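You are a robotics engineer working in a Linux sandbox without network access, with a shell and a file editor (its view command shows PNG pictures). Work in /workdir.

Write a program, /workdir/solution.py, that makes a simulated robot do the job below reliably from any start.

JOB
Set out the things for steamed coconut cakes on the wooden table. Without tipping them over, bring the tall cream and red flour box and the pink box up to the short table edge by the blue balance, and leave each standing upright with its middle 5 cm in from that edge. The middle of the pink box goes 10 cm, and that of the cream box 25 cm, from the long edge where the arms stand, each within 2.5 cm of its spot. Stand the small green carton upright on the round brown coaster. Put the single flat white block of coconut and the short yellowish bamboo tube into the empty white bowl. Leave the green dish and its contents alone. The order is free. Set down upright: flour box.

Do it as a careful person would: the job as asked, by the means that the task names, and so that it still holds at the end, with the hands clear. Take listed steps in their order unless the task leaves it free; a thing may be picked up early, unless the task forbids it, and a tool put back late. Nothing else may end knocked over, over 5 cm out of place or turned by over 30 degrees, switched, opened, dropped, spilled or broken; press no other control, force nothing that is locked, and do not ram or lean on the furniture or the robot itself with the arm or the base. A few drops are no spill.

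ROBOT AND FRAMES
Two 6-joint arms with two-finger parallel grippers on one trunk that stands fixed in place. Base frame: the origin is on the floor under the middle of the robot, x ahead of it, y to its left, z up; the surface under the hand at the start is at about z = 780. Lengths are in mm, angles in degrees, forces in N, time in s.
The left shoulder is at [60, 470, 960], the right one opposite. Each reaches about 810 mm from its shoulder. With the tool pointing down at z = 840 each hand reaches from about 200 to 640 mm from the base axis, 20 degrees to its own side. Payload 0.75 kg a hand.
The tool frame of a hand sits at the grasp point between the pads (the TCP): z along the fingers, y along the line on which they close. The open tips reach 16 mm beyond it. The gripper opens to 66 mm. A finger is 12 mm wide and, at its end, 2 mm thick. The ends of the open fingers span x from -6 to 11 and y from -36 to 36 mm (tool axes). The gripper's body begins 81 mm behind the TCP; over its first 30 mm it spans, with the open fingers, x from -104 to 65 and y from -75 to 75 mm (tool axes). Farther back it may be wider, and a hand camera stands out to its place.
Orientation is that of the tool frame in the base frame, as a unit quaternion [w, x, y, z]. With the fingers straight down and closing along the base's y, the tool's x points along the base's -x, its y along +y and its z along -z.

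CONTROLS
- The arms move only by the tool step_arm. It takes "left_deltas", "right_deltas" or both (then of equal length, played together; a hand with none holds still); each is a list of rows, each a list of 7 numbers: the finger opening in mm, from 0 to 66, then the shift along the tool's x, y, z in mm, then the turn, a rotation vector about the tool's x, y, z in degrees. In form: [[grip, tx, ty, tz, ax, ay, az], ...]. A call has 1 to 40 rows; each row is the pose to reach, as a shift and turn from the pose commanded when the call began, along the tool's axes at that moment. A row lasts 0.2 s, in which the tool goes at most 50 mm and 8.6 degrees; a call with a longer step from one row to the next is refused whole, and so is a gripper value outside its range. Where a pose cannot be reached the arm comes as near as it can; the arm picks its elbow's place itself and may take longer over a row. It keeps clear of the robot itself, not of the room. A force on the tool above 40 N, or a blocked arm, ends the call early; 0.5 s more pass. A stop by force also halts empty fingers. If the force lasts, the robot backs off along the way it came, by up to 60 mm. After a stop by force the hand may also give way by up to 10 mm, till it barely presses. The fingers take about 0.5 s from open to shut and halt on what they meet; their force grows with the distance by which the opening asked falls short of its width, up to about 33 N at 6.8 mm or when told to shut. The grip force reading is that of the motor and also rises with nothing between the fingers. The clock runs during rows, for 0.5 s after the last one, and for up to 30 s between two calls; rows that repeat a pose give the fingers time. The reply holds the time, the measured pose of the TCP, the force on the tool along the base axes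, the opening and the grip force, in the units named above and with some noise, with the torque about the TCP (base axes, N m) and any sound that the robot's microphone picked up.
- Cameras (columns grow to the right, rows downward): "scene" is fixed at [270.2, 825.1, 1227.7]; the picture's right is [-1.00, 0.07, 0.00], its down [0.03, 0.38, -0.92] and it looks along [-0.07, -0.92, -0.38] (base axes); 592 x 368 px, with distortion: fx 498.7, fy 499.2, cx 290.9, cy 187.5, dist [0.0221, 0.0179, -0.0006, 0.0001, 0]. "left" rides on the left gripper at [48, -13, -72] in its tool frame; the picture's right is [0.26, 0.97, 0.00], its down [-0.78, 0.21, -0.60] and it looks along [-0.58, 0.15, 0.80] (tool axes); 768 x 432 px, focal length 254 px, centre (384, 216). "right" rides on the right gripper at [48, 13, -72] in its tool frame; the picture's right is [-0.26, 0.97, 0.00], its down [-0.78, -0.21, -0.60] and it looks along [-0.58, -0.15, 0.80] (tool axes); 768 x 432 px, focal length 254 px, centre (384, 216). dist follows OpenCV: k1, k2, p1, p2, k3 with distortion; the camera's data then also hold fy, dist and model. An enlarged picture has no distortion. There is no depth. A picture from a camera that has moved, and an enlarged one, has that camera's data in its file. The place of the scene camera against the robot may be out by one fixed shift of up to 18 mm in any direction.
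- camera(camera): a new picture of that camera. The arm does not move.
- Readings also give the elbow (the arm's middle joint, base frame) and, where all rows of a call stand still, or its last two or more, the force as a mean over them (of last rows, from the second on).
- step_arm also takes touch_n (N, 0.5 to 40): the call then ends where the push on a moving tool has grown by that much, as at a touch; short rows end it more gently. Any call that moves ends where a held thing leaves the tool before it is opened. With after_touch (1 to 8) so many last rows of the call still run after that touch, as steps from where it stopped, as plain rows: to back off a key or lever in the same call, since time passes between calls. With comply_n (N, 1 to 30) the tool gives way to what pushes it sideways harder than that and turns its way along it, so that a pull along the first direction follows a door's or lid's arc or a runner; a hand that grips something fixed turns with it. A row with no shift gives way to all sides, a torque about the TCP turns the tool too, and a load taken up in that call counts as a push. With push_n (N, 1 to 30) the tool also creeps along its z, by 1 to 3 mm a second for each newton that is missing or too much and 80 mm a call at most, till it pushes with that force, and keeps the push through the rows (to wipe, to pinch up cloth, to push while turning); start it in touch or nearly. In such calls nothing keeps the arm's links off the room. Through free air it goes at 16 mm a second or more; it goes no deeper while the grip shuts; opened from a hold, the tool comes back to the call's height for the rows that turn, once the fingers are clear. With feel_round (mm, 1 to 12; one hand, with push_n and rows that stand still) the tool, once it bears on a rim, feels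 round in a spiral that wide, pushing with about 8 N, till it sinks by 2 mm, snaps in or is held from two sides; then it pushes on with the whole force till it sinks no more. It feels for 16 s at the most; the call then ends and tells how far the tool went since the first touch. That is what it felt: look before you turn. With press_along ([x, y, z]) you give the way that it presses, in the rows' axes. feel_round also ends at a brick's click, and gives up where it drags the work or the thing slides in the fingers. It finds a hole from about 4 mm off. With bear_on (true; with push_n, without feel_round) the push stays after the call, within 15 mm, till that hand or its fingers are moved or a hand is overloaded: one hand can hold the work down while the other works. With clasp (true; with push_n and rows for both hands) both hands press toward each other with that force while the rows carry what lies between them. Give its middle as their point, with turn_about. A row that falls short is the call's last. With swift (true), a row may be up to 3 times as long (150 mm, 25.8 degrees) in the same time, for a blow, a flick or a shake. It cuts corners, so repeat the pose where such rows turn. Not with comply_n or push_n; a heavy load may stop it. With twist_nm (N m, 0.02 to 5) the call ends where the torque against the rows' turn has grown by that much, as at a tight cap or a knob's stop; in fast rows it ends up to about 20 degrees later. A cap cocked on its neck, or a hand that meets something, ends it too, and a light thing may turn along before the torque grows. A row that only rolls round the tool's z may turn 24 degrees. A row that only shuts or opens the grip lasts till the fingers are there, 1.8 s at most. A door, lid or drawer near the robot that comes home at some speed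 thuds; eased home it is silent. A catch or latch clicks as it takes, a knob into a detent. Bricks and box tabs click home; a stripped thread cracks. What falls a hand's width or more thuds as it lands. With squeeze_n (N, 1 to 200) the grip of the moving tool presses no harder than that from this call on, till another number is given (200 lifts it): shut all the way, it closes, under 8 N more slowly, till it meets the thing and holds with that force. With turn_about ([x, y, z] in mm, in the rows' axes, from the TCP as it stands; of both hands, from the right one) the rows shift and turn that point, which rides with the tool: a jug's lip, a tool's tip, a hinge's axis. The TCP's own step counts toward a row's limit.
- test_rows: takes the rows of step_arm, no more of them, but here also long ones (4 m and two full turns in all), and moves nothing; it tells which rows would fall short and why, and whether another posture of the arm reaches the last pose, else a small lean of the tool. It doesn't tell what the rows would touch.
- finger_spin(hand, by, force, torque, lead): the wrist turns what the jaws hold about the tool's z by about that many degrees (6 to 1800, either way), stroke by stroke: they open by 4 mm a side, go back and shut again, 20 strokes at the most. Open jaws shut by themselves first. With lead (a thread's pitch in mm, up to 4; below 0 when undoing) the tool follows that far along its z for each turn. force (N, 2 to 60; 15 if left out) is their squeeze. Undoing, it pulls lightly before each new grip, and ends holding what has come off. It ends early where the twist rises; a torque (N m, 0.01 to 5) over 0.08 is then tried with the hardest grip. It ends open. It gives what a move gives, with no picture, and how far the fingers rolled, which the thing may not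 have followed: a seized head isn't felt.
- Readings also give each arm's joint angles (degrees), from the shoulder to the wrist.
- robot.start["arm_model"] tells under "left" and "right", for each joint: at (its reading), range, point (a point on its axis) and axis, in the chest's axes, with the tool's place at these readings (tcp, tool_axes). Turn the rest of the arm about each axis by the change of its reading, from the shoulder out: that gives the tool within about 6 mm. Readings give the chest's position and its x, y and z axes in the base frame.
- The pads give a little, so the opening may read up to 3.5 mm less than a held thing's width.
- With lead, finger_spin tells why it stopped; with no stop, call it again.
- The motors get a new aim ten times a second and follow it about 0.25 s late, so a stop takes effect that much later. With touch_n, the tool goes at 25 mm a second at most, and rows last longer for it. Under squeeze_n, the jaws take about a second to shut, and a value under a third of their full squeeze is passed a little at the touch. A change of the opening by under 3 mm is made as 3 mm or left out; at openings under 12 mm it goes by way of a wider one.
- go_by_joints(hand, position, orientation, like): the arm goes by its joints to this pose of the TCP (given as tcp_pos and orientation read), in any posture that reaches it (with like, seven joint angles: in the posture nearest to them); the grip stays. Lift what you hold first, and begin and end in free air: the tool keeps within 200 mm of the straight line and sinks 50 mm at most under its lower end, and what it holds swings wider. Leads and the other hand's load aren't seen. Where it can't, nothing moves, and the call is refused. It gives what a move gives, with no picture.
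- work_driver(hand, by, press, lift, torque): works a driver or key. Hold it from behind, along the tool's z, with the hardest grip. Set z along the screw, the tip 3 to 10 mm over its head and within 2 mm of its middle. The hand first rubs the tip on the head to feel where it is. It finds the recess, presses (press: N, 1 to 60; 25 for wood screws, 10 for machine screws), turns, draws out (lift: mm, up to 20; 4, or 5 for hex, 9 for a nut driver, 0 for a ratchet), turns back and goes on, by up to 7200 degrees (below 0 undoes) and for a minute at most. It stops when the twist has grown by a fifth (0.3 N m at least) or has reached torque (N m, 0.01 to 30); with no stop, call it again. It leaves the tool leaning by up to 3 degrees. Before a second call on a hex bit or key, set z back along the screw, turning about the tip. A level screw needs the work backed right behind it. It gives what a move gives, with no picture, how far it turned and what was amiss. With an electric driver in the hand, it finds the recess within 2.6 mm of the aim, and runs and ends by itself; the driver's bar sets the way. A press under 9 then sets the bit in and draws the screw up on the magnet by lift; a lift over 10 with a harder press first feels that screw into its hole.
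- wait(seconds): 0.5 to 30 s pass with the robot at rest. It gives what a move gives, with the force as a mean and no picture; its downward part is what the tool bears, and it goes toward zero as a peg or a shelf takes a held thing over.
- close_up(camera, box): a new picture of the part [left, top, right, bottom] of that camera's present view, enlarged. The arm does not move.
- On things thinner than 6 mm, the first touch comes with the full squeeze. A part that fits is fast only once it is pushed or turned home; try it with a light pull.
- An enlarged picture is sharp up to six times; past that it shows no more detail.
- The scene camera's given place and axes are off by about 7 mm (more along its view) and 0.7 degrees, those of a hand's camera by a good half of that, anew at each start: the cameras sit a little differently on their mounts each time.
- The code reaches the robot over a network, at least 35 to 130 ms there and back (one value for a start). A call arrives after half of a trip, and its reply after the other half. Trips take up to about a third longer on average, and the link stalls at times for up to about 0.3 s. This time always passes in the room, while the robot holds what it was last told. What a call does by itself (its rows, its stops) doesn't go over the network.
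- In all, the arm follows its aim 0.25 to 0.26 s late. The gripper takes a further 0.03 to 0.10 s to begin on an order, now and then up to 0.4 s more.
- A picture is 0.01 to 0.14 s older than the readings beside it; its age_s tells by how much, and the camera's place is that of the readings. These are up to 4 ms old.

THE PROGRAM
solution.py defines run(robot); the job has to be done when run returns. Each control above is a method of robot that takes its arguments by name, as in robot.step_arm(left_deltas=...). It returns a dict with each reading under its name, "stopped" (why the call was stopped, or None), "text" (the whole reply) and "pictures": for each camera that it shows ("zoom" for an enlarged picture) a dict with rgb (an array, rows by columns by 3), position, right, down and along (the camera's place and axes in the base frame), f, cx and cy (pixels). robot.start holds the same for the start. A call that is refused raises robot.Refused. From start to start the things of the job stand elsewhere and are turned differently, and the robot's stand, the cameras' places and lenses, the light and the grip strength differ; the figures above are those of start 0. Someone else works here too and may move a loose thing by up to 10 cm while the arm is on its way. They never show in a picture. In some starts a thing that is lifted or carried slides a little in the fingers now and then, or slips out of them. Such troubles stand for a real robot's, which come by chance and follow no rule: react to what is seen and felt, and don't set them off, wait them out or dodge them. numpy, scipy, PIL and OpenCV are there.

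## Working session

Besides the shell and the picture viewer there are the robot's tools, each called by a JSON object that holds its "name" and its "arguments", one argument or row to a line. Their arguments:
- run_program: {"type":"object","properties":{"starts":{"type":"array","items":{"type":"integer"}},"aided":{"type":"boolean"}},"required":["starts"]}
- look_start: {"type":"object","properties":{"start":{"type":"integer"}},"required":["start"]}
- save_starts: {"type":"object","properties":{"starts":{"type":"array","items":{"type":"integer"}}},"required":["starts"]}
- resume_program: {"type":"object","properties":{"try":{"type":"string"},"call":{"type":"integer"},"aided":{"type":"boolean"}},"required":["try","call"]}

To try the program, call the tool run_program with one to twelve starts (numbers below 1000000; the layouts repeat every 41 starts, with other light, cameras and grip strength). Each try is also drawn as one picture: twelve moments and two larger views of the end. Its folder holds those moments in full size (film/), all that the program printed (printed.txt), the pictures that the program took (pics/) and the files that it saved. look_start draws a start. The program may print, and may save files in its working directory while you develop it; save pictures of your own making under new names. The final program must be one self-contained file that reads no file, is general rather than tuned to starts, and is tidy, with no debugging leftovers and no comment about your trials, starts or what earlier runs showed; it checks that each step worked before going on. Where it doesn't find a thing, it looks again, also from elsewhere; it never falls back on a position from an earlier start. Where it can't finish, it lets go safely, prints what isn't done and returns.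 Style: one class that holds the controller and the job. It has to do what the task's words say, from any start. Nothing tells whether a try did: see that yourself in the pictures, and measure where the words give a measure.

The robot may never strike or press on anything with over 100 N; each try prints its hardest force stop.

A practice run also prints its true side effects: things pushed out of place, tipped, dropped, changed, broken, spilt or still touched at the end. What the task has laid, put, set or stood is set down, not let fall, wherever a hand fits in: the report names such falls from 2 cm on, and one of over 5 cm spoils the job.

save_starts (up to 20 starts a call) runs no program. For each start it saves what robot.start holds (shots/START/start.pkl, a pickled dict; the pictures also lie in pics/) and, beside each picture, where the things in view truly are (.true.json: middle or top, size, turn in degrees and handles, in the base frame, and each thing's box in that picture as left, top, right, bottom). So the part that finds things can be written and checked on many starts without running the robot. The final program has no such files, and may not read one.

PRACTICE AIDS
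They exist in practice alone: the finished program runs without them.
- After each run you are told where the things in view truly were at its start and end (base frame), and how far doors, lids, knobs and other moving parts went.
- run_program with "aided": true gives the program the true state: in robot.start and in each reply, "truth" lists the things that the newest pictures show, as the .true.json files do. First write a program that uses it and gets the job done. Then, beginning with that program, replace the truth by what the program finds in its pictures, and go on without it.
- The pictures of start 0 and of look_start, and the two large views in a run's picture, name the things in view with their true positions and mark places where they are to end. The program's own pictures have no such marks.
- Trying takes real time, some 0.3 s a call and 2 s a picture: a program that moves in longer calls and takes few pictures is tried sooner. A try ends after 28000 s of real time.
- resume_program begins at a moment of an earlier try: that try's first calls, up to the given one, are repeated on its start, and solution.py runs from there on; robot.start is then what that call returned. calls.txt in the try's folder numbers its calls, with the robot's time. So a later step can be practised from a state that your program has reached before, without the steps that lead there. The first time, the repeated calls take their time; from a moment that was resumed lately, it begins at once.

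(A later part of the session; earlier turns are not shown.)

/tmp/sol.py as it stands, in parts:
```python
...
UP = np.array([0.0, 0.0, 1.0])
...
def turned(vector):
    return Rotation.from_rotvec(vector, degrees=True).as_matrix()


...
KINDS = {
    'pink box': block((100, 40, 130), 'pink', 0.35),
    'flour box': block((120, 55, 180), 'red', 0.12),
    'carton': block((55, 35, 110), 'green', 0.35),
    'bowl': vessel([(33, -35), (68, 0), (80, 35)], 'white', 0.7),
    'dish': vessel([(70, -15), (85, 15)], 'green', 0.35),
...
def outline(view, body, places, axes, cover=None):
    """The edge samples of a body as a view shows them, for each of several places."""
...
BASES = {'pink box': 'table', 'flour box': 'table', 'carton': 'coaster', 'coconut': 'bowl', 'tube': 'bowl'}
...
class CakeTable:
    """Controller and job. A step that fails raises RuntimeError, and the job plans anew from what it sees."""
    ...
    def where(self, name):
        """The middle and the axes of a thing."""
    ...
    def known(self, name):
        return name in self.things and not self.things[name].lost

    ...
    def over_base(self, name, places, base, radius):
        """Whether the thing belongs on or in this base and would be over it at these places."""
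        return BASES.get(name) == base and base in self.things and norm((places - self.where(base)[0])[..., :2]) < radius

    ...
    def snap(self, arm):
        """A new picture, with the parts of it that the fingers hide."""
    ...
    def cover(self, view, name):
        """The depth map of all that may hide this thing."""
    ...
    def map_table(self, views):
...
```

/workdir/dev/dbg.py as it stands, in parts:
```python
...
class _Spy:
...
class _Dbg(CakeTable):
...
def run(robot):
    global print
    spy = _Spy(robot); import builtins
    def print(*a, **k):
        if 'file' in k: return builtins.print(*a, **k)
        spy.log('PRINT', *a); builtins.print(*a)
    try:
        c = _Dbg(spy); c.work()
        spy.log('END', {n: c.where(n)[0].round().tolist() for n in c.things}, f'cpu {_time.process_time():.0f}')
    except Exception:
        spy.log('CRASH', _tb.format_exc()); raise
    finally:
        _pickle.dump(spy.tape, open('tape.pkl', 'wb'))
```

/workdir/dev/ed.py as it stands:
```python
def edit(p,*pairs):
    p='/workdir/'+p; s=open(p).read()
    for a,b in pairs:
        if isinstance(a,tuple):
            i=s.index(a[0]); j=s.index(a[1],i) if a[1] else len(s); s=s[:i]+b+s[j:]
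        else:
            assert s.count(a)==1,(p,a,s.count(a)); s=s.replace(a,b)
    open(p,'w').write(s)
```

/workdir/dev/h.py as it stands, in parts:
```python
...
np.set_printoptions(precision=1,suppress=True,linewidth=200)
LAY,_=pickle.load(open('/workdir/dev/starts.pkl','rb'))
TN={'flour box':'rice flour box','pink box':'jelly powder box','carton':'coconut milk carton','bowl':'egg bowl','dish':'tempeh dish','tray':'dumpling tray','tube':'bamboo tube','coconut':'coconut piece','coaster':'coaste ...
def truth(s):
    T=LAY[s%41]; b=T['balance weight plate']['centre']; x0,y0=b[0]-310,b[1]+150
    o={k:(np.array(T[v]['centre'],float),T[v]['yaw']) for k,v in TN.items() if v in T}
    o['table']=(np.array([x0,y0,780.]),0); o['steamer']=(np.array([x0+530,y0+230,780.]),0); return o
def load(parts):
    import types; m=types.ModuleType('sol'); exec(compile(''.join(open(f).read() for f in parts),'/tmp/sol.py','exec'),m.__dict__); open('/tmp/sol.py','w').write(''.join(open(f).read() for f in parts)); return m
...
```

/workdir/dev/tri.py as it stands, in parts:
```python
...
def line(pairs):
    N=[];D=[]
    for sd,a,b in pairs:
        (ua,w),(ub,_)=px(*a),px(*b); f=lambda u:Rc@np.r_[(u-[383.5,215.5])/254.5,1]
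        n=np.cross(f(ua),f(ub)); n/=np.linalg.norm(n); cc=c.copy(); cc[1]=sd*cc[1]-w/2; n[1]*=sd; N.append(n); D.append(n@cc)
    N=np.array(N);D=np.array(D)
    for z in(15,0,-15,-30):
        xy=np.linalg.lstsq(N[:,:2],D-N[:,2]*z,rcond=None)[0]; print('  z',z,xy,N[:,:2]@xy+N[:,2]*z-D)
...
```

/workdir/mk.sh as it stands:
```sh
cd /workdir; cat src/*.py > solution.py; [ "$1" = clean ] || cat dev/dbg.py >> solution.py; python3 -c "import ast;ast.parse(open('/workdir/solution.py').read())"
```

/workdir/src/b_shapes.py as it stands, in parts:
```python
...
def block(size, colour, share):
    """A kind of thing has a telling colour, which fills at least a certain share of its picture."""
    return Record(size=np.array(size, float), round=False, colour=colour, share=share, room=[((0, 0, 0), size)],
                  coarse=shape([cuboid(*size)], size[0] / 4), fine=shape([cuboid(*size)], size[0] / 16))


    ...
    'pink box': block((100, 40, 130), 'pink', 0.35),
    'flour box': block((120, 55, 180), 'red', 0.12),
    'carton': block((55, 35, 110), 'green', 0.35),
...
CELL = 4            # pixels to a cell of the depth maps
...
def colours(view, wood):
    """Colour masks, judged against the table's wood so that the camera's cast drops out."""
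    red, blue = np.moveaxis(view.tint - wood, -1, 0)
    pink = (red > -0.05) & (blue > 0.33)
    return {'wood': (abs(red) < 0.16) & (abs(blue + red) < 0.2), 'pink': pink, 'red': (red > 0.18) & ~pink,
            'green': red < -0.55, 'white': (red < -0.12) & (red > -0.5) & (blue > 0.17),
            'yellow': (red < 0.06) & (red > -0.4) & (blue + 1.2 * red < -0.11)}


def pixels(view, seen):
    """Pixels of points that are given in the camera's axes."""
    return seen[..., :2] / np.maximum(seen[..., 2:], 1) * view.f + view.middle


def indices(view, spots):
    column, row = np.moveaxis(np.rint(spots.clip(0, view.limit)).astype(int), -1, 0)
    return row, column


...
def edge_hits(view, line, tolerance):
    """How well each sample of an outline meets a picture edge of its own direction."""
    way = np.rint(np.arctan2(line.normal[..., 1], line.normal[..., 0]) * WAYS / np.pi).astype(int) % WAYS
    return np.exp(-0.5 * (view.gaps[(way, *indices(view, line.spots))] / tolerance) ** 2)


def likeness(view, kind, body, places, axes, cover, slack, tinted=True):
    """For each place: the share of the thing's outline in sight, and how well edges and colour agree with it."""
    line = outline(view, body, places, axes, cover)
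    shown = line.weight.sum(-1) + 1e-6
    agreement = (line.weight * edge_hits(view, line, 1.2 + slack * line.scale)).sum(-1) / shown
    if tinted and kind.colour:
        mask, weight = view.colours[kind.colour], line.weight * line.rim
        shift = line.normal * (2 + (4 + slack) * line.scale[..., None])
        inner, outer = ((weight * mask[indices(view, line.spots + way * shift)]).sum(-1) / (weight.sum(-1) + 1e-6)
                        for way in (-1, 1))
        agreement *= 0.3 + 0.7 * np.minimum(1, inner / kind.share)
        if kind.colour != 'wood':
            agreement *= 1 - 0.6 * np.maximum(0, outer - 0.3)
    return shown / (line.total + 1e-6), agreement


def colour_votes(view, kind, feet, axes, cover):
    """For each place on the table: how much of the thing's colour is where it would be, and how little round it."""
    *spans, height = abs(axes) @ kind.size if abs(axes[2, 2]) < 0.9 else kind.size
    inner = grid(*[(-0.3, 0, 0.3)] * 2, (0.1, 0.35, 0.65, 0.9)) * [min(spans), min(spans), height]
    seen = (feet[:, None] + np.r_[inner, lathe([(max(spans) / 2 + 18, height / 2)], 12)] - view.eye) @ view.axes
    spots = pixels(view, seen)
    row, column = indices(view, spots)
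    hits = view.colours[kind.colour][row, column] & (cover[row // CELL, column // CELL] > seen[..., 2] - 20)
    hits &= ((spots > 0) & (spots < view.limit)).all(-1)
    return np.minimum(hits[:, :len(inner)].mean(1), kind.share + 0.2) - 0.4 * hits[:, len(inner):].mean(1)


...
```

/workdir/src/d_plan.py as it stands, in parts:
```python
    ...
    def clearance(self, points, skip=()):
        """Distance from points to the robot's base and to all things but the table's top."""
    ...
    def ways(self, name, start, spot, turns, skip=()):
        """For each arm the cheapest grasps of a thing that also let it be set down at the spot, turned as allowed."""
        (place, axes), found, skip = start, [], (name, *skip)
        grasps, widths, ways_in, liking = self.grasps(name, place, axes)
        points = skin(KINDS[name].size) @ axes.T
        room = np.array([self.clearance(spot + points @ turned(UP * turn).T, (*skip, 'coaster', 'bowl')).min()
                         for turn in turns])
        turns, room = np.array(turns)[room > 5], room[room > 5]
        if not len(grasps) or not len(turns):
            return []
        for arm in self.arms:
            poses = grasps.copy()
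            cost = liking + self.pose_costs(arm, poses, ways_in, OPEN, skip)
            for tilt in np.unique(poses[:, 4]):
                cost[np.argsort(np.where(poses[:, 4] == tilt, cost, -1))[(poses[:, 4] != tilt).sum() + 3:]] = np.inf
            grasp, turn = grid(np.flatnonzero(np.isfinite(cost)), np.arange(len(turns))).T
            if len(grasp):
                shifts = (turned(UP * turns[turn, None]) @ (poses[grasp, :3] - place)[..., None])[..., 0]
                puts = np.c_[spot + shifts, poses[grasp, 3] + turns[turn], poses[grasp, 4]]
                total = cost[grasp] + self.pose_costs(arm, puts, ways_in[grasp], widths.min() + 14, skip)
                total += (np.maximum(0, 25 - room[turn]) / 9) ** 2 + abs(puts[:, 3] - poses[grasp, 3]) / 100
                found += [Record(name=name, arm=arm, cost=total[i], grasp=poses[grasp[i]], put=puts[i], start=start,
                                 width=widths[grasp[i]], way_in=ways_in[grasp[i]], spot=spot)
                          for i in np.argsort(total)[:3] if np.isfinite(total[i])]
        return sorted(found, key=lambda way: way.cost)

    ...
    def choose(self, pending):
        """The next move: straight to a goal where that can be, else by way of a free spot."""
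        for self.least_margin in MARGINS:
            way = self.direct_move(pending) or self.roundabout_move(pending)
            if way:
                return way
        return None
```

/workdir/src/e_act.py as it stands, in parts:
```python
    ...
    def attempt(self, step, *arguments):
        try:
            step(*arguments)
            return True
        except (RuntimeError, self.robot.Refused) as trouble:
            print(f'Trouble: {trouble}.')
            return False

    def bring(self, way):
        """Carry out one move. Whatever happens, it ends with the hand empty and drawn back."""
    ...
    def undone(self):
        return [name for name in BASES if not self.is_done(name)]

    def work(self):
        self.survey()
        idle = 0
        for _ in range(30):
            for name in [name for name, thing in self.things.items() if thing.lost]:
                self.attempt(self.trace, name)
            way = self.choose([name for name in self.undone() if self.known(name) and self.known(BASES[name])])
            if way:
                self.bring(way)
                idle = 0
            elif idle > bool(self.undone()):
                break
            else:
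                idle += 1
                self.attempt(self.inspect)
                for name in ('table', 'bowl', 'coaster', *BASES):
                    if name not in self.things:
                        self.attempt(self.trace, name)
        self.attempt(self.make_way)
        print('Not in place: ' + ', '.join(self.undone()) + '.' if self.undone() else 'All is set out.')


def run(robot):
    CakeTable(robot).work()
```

```bash
cd /workdir && cat > /tmp/e3.py <<'E'
import sys; sys.path.insert(0,'/workdir/dev')
from ed import edit
edit('src/b_shapes.py',
(("    shown = line.weight.sum(-1) + 1e-6\n","def colour_votes"),
'''    shown, hits = line.weight.sum(-1) + 1e-6, line.weight * edge_hits(view, line, 1.2 + slack * line.scale)
    agreement = hits.sum(-1) / shown
    if tinted and kind.colour:
        mask, weight = view.colours[kind.colour], line.weight * line.rim
        shift = line.normal * (2 + (4 + slack) * line.scale[..., None])
        inner, outer = (mask[indices(view, line.spots + way * shift)] for way in (-1, 1))
        if kind.colour == 'wood':
            agreement = (hits * (0.2 + 0.8 * inner)).sum(-1) / shown
        else:
            inner, outer = ((weight * side).sum(-1) / (weight.sum(-1) + 1e-6) for side in (inner, outer))
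            agreement *= (0.3 + 0.7 * np.minimum(1, inner / kind.share)) * (1 - 0.6 * np.maximum(0, outer - 0.3))
    return shown / (line.total + 1e-6), agreement


'''))
E
python3 /tmp/e3.py; cat > dev/t_map.py <<'E'
import sys; sys.path.insert(0,'dev')
from h import *
S=load(sorted(glob.glob('src/*.py')))
def views_of(d):
    st=int(d.split('start')[1]); f=d+'/start.pkl'
    s=pickle.load(open(f if os.path.exists(f) else f'shots/{st}/start.pkl','rb')); L=pickle.load(open(d+'/tape.pkl','rb'))
    R=S.Record(start=s); c=S.CakeTable(R); views=[]; pics=sorted(glob.glob(d+'/pics/*.png'))[3:]
    for k,kw,o in L:
        if k=='wait': R.wait=lambda seconds,r=o:r
        if k=='camera':
            o['pictures'][kw['camera']]['rgb']=cv2.imread(pics[len(views)])[...,::-1]; R.camera=lambda camera:o
            views.append(c.snap(c.arms[kw['camera']=='right']))
            if len(views)==8: break
    return st,c,views
def one(d):
    t0=time.time(); st,c,views=views_of(d); T=truth(st); c.map_table(views)
    out=f'{d[5:]:12s} {time.time()-t0:.0f}s'
    for n in S.KINDS:
        if n not in c.things: out+=f' |{n[:4]} MISSING'; continue
        p,R=c.where(n); sh,f=c.agreement(views,n,p,R); e=p[:2]-T[n][0][:2] if n in T else np.zeros(2)
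        if f<.72 or np.hypot(*e)>7 or n in('table','coaster'): out+=f' |{n[:4]} {e[0]:.0f},{e[1]:.0f} {f:.2f}'
    print(out,flush=True)
if __name__=='__main__':
    from multiprocessing import Pool
    Pool(2).map(one,sys.argv[1:],1)
E
python3 dev/t_map.py runs/013_* runs/014_* runs/009_start[1345]
```

```text
013_start10  12s |tabl -2,1 0.93 |coas -2,1 0.86
013_start11  12s |tabl -0,1 0.94 |coas 1,1 0.87
013_start12  11s |flou -1,3 0.65 |tabl -2,4 0.94 |coas -3,3 0.91
013_start13  11s |tabl 3,-3 0.90 |coas 1,-4 0.83
013_start14  12s |flou -2,-2 0.71 |tabl -3,-1 0.87 |coas -3,-1 0.88
013_start2   12s |flou -0,-0 0.63 |tabl -4,1 0.87 |coas -2,-1 0.84
013_start6   12s |tabl -2,-0 0.93 |coas -2,-1 0.87
013_start7   13s |tabl -3,0 0.94 |coas -2,-1 0.82
013_start8   13s |tabl 2,2 0.94 |coas 0,1 0.90
013_start9   13s |tabl 3,2 0.90 |coas 3,1 0.88
014_start15  11s |tabl 2,2 0.95 |coas 1,2 0.82
014_start16  11s |tabl 1,-5 0.93 |coas 0,-5 0.84
014_start17  10s |flou 2,2 0.71 |tabl -0,3 0.92 |coas 1,2 0.82
014_start18  11s |cart -2,7 0.90 |bowl -2,7 0.95 |dish -4,7 0.88 |stea 1,7 0.86 |tabl -2,7 0.97 |tube -2,7 0.85 |coas -1,7 0.84
014_start19  12s |tabl 2,4 0.91 |coas 3,4 0.87
014_start20  12s |tabl 2,1 0.89 |coas 3,1 0.76
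014_start21  11s |flou 0,0 0.53 |tabl -1,1 0.95 |coas -1,-1 0.82
014_start22  12s |tabl 3,-1 0.86 |coas 2,-2 0.84
014_start33  12s |tabl -1,2 0.84 |coas -1,1 0.79
014_start34  12s |flou -1,0 0.70 |tabl -1,1 0.91 |coas -2,2 0.87
009_start1   11s |tabl -1,2 0.92 |coas -2,2 0.76
009_start3   11s |stea 5,6 0.83 |tabl -4,6 0.92 |tube 1,7 0.88 |coas 0,6 0.90
009_start4   12s |flou 2,-1 0.54 |tabl -0,1 0.96 |coas 0,1 0.86
009_start5   12s |tabl 1,-1 0.88 |coas 1,-1 0.83
```

```bash
cd /workdir && cat > /tmp/f1.py <<'E'
import sys; sys.path.insert(0,'dev')
from t_map import *
def one(d):
    st,c,views=views_of(d); c.map_table(views); n='flour box'; p,R=c.where(n); o=d[5:]; ims=[]
    for v in views:
        l=S.outline(v,S.KINDS[n].fine,p,R,c.cover(v,n)); w=l.weight*l.rim
        if w.sum()/l.total<.15: continue
        sh=l.normal*(2+5.2*l.scale[:,None]); m={k:[(w*v.colours[k][S.indices(v,l.spots+a*sh)]).sum()/w.sum() for a in(-1,1)] for k in('red','white','yellow')}
        o+=f" | e{c.agreement([v],n,p,R,False)[1]:.2f} "+' '.join(f'{k[0]}{a:.1f}/{b:.1f}' for k,(a,b) in m.items())
    print(o,flush=True)
from multiprocessing import Pool
Pool(2).map(one,sys.argv[1:],1)
E
python3 /tmp/f1.py runs/014_start21 runs/009_start4 runs/013_start2 runs/013_start12 runs/014_start15 runs/014_start18
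```

```text
014_start21 | e0.88 r0.3/0.0 w0.6/0.9 y0.0/0.0 | e0.87 r0.5/0.0 w0.5/0.3 y0.0/0.0 | e0.88 r0.0/0.0 w0.7/0.4 y0.0/0.0 | e0.58 r0.0/0.0 w0.5/0.0 y0.0/0.0 | e0.90 r0.1/0.0 w0.7/0.2 y0.0/0.0 | e0.87 r0.0/0.0 w0.7/0.2 y0.0/0.0
009_start4 | e0.83 r0.7/0.0 w0.1/0.1 y0.0/0.0 | e0.77 r0.3/0.0 w0.4/0.5 y0.0/0.1 | e0.85 r0.1/0.0 w0.2/0.3 y0.0/0.0 | e0.79 r0.0/0.0 w0.3/0.4 y0.0/0.0
013_start2 | e0.86 r0.3/0.0 w0.7/0.4 y0.0/0.0 | e0.86 r0.0/0.0 w0.7/0.3 y0.0/0.0 | e0.88 r0.1/0.0 w0.8/0.4 y0.0/0.0 | e0.89 r0.1/0.0 w0.8/0.2 y0.0/0.0
013_start12 | e0.93 r0.1/0.0 w0.7/0.5 y0.0/0.1 | e0.90 r0.1/0.0 w0.7/0.4 y0.0/0.0 | e0.92 r0.0/0.0 w0.8/0.4 y0.0/0.0
014_start15 | e0.91 r0.5/0.0 w0.5/0.3 y0.0/0.0 | e0.94 r0.2/0.0 w0.7/0.4 y0.0/0.0 | e0.87 r0.1/0.0 w0.8/0.4 y0.0/0.0 | e0.88 r0.1/0.0 w0.8/0.2 y0.0/0.0
014_start18 | e0.92 r0.4/0.0 w0.5/0.4 y0.0/0.0 | e0.83 r0.1/0.0 w0.7/0.2 y0.0/0.0 | e0.98 r0.4/0.0 w0.5/0.0 y0.0/0.0 | e0.92 r0.3/0.0 w0.6/0.2 y0.0/0.0 | e0.96 r0.2/0.0 w0.8/0.3 y0.0/0.0 | e0.98 r0.2/0.0 w0.5/0.0 y0.0/0.0
```

```bash
cd /workdir && cat > /tmp/f2.py <<'E'
import sys; sys.path.insert(0,'dev')
from t_map import *
def one(d):
    st,c,views=views_of(d); c.map_table(views); n='flour box'; p,R=c.where(n); A=[]
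    for v in views:
        l=S.outline(v,S.KINDS[n].fine,p,R,c.cover(v,n)); w=l.weight*l.rim>0
        sh=l.normal*(2+5.2*l.scale[:,None]); i=S.indices(v,l.spots[w]-sh[w]); A.append(np.c_[v.tint[i]-v.arm.wood,v.lab[i][:,0]/100])
    for v in views: v.depths={}
    pickle.dump((c.things,c.state,c.prior,c.covariance,[(a.mount,a.wood) for a in c.arms],[v.error for v in views]),open(d+'/map.pkl','wb'))
    A=np.vstack(A); A=A[A[:,0]<.18]; np.set_printoptions(precision=2); print(d,np.percentile(A,[10,50,90],axis=0).T.ravel(),flush=True)
from multiprocessing import Pool
Pool(2).map(one,sys.argv[1:],1)
E
python3 /tmp/f2.py runs/014_start2[012] runs/009_start[1345] runs/013_start2 runs/013_start1[24] runs/014_start1[578] runs/014_start34
```

```text
runs/014_start20 [-0.31 -0.12  0.08  0.04  0.2   0.33  0.38  0.56  0.97]
runs/014_start21 [-0.23 -0.21  0.02  0.18  0.25  0.36  0.55  0.77  0.96]
runs/009_start1 [-0.3  -0.24 -0.1   0.21  0.28  0.39  0.64  0.86  0.99]
runs/014_start22 [-0.29 -0.22 -0.1   0.19  0.25  0.39  0.58  0.82  0.92]
runs/009_start3 [-0.32 -0.26 -0.03  0.17  0.29  0.47  0.48  0.92  1.  ]
runs/009_start4 [-0.22 -0.11  0.01  0.11  0.16  0.4   0.37  0.59  0.88]
runs/009_start5 [-0.21 -0.12  0.    0.08  0.18  0.3   0.37  0.55  0.95]
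runs/013_start2 [-0.27 -0.23 -0.01  0.19  0.22  0.36  0.54  0.8   0.91]
runs/013_start12 [-0.29 -0.26 -0.05  0.21  0.34  0.41  0.6   0.95  1.  ]
runs/013_start14 [-0.31 -0.24 -0.02  0.19  0.26  0.47  0.52  0.81  0.99]
runs/014_start15 [-0.3  -0.25 -0.17  0.23  0.28  0.39  0.59  0.85  0.98]
runs/014_start17 [-0.19 -0.11  0.02  0.09  0.17  0.31  0.35  0.62  0.85]
runs/014_start34 [-0.32 -0.23 -0.    0.17  0.23  0.37  0.53  0.83  0.99]
runs/014_start18 [-0.32 -0.25 -0.02  0.2   0.3   0.46  0.58  0.89  0.99]
```

```bash
cd /workdir && cat > /tmp/e4.py <<'E'
import sys; sys.path.insert(0,'/workdir/dev')
from ed import edit
edit('src/b_shapes.py',
("block((120, 55, 180), 'red', 0.12)","block((120, 55, 180), 'red on cream', 0.12)"),
(("    pink = (red > -0.05)","def pixels"),
'''    pink, cream = (red > -0.05) & (blue > 0.33), (red > -0.5) & (blue > 0.07)
    return {'wood': (abs(red) < 0.16) & (abs(blue + red) < 0.2), 'pink': pink, 'green': red < -0.55,
            'red on cream': np.where(red > 0.18, 1, 0.11 * cream) * ~pink,
            'white': (red < -0.12) & (red > -0.5) & (blue > 0.17),
            'yellow': (red < 0.06) & (red > -0.4) & (blue + 1.2 * red < -0.11)}


'''),
("""    hits = view.colours[kind.colour][row, column] & (cover[row // CELL, column // CELL] > seen[..., 2] - 20)
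    hits &= ((spots > 0) & (spots < view.limit)).all(-1)
""","""    shown = (cover[row // CELL, column // CELL] > seen[..., 2] - 20) & ((spots > 0) & (spots < view.limit)).all(-1)
    hits = view.colours[kind.colour][row, column] * shown
"""))
E
python3 /tmp/e4.py; sed -i "s/if f<.72 or np.hypot(\*e)>7 or n in('table','coaster')/if f<.76 or np.hypot(*e)>8/" dev/t_map.py; python3 dev/t_map.py runs/013_* runs/014_* runs/009_start[1345] | paste - - - | cut -c1-220; grep -h inbowl runs/014_*/log.txt | cut -d' ' -f5- | tr '\n' ' '; grep -c LOOKFOR runs/014_*/log.txt | tr '\n' ' '
```

```text
013_start10  15s	013_start11  15s	013_start12  15s |coco -3,2 0.75
013_start13  15s	013_start14  14s	013_start2   13s
013_start7   15s	013_start6   15s	013_start9   13s
013_start8   14s	014_start15  13s	014_start16  14s
014_start17  13s |coco -0,2 0.74	014_start18  13s	014_start19  13s
014_start20  14s |coas 3,1 0.76	014_start21  13s	014_start22  13s
014_start33  12s	014_start34  13s	009_start1   13s
009_start3   13s	009_start4   13s	009_start5   14s
inbowl coconut [1.0, 0.86] inbowl tube [1.0, 0.96] inbowl coconut [1.0, 0.9] inbowl tube [1.0, 0.98] inbowl coconut [1.0, 0.89] inbowl tube [1.0, 0.96] inbowl coconut [1.0, 0.88] inbowl tube [1.0, 0.98] inbowl coconut [1.0, 0.9] inbowl tube [1.0, 0.98] inbowl coconut [1.0, 0.85] inbowl tube [1.0, 0.94] inbowl coconut [1.0, 0.9] inbowl tube [1.0, 0.96] inbowl coconut [1.0, 0.91] inbowl tube [1.0, 0.95] inbowl coconut [1.0, 0.88] inbowl tube [1.0, 0.98] inbowl coconut [1.0, 0.82] inbowl tube [1.0, 0.97] runs/014_start15/log.txt:1 runs/014_start16/log.txt:0 runs/014_start17/log.txt:0 runs/014_start18/log.txt:0 runs/014_start19/log.txt:1 runs/014_start20/log.txt:2 runs/014_start21/log.txt:1 runs/014_start22/log.txt:0 runs/014_start33/log.txt:0 runs/014_start34/log.txt:1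 
```

```bash
cd /workdir && for s in 15 21 34 20; do grep -m1 -B1 -A4 "LOOKFOR" runs/014_start$s/log.txt | cut -c1-235 | grep -v "^.*PICK"; echo; done;  for d in runs/014_*; do echo "$d: $(grep -h -E 'HOLD|MOVED' $d/log.txt | sed -E 's/.*(HOLD.*|MOVED.*)/\1/' | tr '\n' ';' | cut -c1-420)"; done
```

```text
[159 197]   inbowl coconut [1.0, 0.86]
[159 197] LOOKFOR pink box
[163 204]   look r [ 233.6 -409.7 1117.5   52.8   -5.3] res [ 0.8 -0.1 -0.1 -0.1  0.1 -0. ] | None   | flou0.5:0.66 coco1.0:0.41 coas0.6:0.63 
[163 204]   -> True [ 304.4 -396.6  845. ] err[2.4 2.4 0. ]/-1
[167 214]   look l [ 208.7  168.3 1007.9   -0.1   10. ] res [-0.1 -0.2 -0.2  0.1 -0.1 -0.1] | tube err[2.5 2.5 0.1]  | tube0.6:0.97 coco0.3:0.52 

[122 146]   look r [ 273.  -150.7  941.1   21.2   51.4] res [ 0.2  0.3 -0.2 -0.  -0.1 -0. ] | carton err[ 0.8  1.5 -0.1]/1  | cart0.8:0.97 coas0.3:0.30 MOVED ['coaster']
[122 146] LOOKFOR coaster
[125 150]   look r [ 288.3 -125.6 1043.     6.1   -1.8] res [-0.1  0.1  0.3  0.   0.  -0.1] | None   |  
[125 150]   -> True [ 359.3 -117.4  783. ] err[-2.7 -0.4  0. ]
[129 158]   look l [235.  307.9 973.5  12.3  -4.7] res [-0.5 -0.3 -0.2  0.1 -0.  -0.1] | coconut err[-1.1  0.9 -0.1]/0  | coco1.0:0.92 

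[116 145]   inbowl coconut [1.0, 0.82]
[116 145] LOOKFOR flour box
[120 152]   look r [ 303.9 -287.6 1085.    -4.3   19.5] res [-0.2  0.3  0.4 -0.  -0.   0. ] | None   |  
[123 155]   look r [ 358.2 -218.4 1088.3  -43.6   22.7] res [ 0.2  0.3 -0.2 -0.   0.  -0. ] | None   |  
[126 158]   look r [ 390.  -195.7 1067.2  -51.9   22.1] res [-0.2  0.5  0.1 -0.  -0.  -0.1] | None   |  
[126 158]   -> True [ 449.2 -353.1  870. ] err[-0.8 -2.1  0. ]/-3

[97 121] PRINT Trouble: something has been moved.
[97 121] LOOKFOR dish
[100 128]   look r [ 455.9  -21.1 1044.2   47.8   22.5] res [0.1 0.5 0.3 0.1 0.1 0. ] | None   |  
[100 128]   -> True [662.1  23.1 795. ] err[2.1 1.1 0. ]
[103 137]   look r [ 480.8 -155.4 1004.5   89.7    6.3] res [ 0.1  0.3 -0.3  0.1 -0.   0.2] | carton err[ 2.4  0.4 -0.2]/-0  |  

runs/014_start15: MOVED ['pink box'];
runs/014_start16: 
runs/014_start17: 
runs/014_start18: 
runs/014_start19: HOLD pink box [ 2.1 -0.   4.6] [-0. -0. -0.];HOLD flour box [-0.4 -0.1 27. ] [ 0. -1.  0.];MOVED ['flour box'];HOLD flour box [ 1.5 -0.1 15. ] [ 0.  1. -0.];MOVED ['flour box'];HOLD tube [-3.6 -0.   0.7] [-0.  1. -0.];
runs/014_start20: HOLD pink box [ 7.8  0.  18.4] [-0. -1.  0.];MOVED ['pink box'];MOVED ['dish'];HOLD tube [-1.3 -0.   0.2] [-0. -1. -0.];
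runs/014_start21: HOLD flour box [-2.1 -0.   0.3] [ 0. -1.  0.];MOVED ['coaster'];
runs/014_start22: HOLD pink box [11.4  0.  17.7] [-0. -1.  0.];MOVED ['pink box'];
runs/014_start33: HOLD carton [0.4 0.  7.1] [-0.  1. -0.];HOLD coconut [-1.9 -0.   5.1] [-0.  7.  0.];HOLD tube [-0.2 -0.   3.2] [-0. -0. -0.];
runs/014_start34: MOVED ['flour box'];
```

```bash
cd /workdir && cat > /tmp/e5.py <<'E'
import sys; sys.path.insert(0,'/workdir/dev')
from ed import edit
edit('src/d_plan.py',
("""        room = np.array([self.clearance(spot + points @ turned(UP * turn).T, (*skip, 'coaster', 'bowl')).min()
                         for turn in turns])
""","""        below = [base for base in ('coaster', 'bowl') if self.over_base(name, spot, base, 20)]
        room = np.array([self.clearance(spot + points @ turned(UP * turn).T, (*skip, *below)).min() for turn in turns])
"""))
edit('src/e_act.py',
(("    def work(self):","def run(robot)"),
'''    def set_out(self):
        """Move one thing after another, till a fresh look finds nothing left that can be done."""
        idle = 0
        for _ in range(30):
            for name in [name for name, thing in self.things.items() if thing.lost]:
                self.attempt(self.trace, name)
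            way = self.choose([name for name in self.undone() if self.known(name) and self.known(BASES[name])])
            if way:
                self.bring(way)
                idle = 0
            elif idle > bool(self.undone()):
                return
            else:
                idle += 1
                self.attempt(self.inspect)
                for name in ('bowl', 'coaster', *BASES):
                    if name not in self.things:
                        self.attempt(self.trace, name)

    def work(self):
        for _ in range(2):
            if self.attempt(self.survey) and self.known('table'):
                self.set_out()
                break
        self.attempt(self.make_way)
        print('Not in place: ' + ', '.join(self.undone()) + '.' if self.undone() else 'All is set out.')


'''))
edit('dev/dbg.py',("spy = _Spy(robot); import builtins","spy = _Spy(robot); import builtins; _pickle.dump(robot.start, open('start.pkl', 'wb'))"))
E
python3 /tmp/e5.py; sh mk.sh; python3 dev/t_plan.py 3 7
```

```text
7 13s sim98 L30  | pink r t0 c1 | flou r t10 c5 h42 | cart r t35 c5 h50 | coco l t0 c10 | tube l t5 c5 
3 13s sim106 L33  | pink r t0 c0 | flou r t15 c5 h43 | cart r t50 c9 h52 | coco l t5 c11 | tube l t10 c5 
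```

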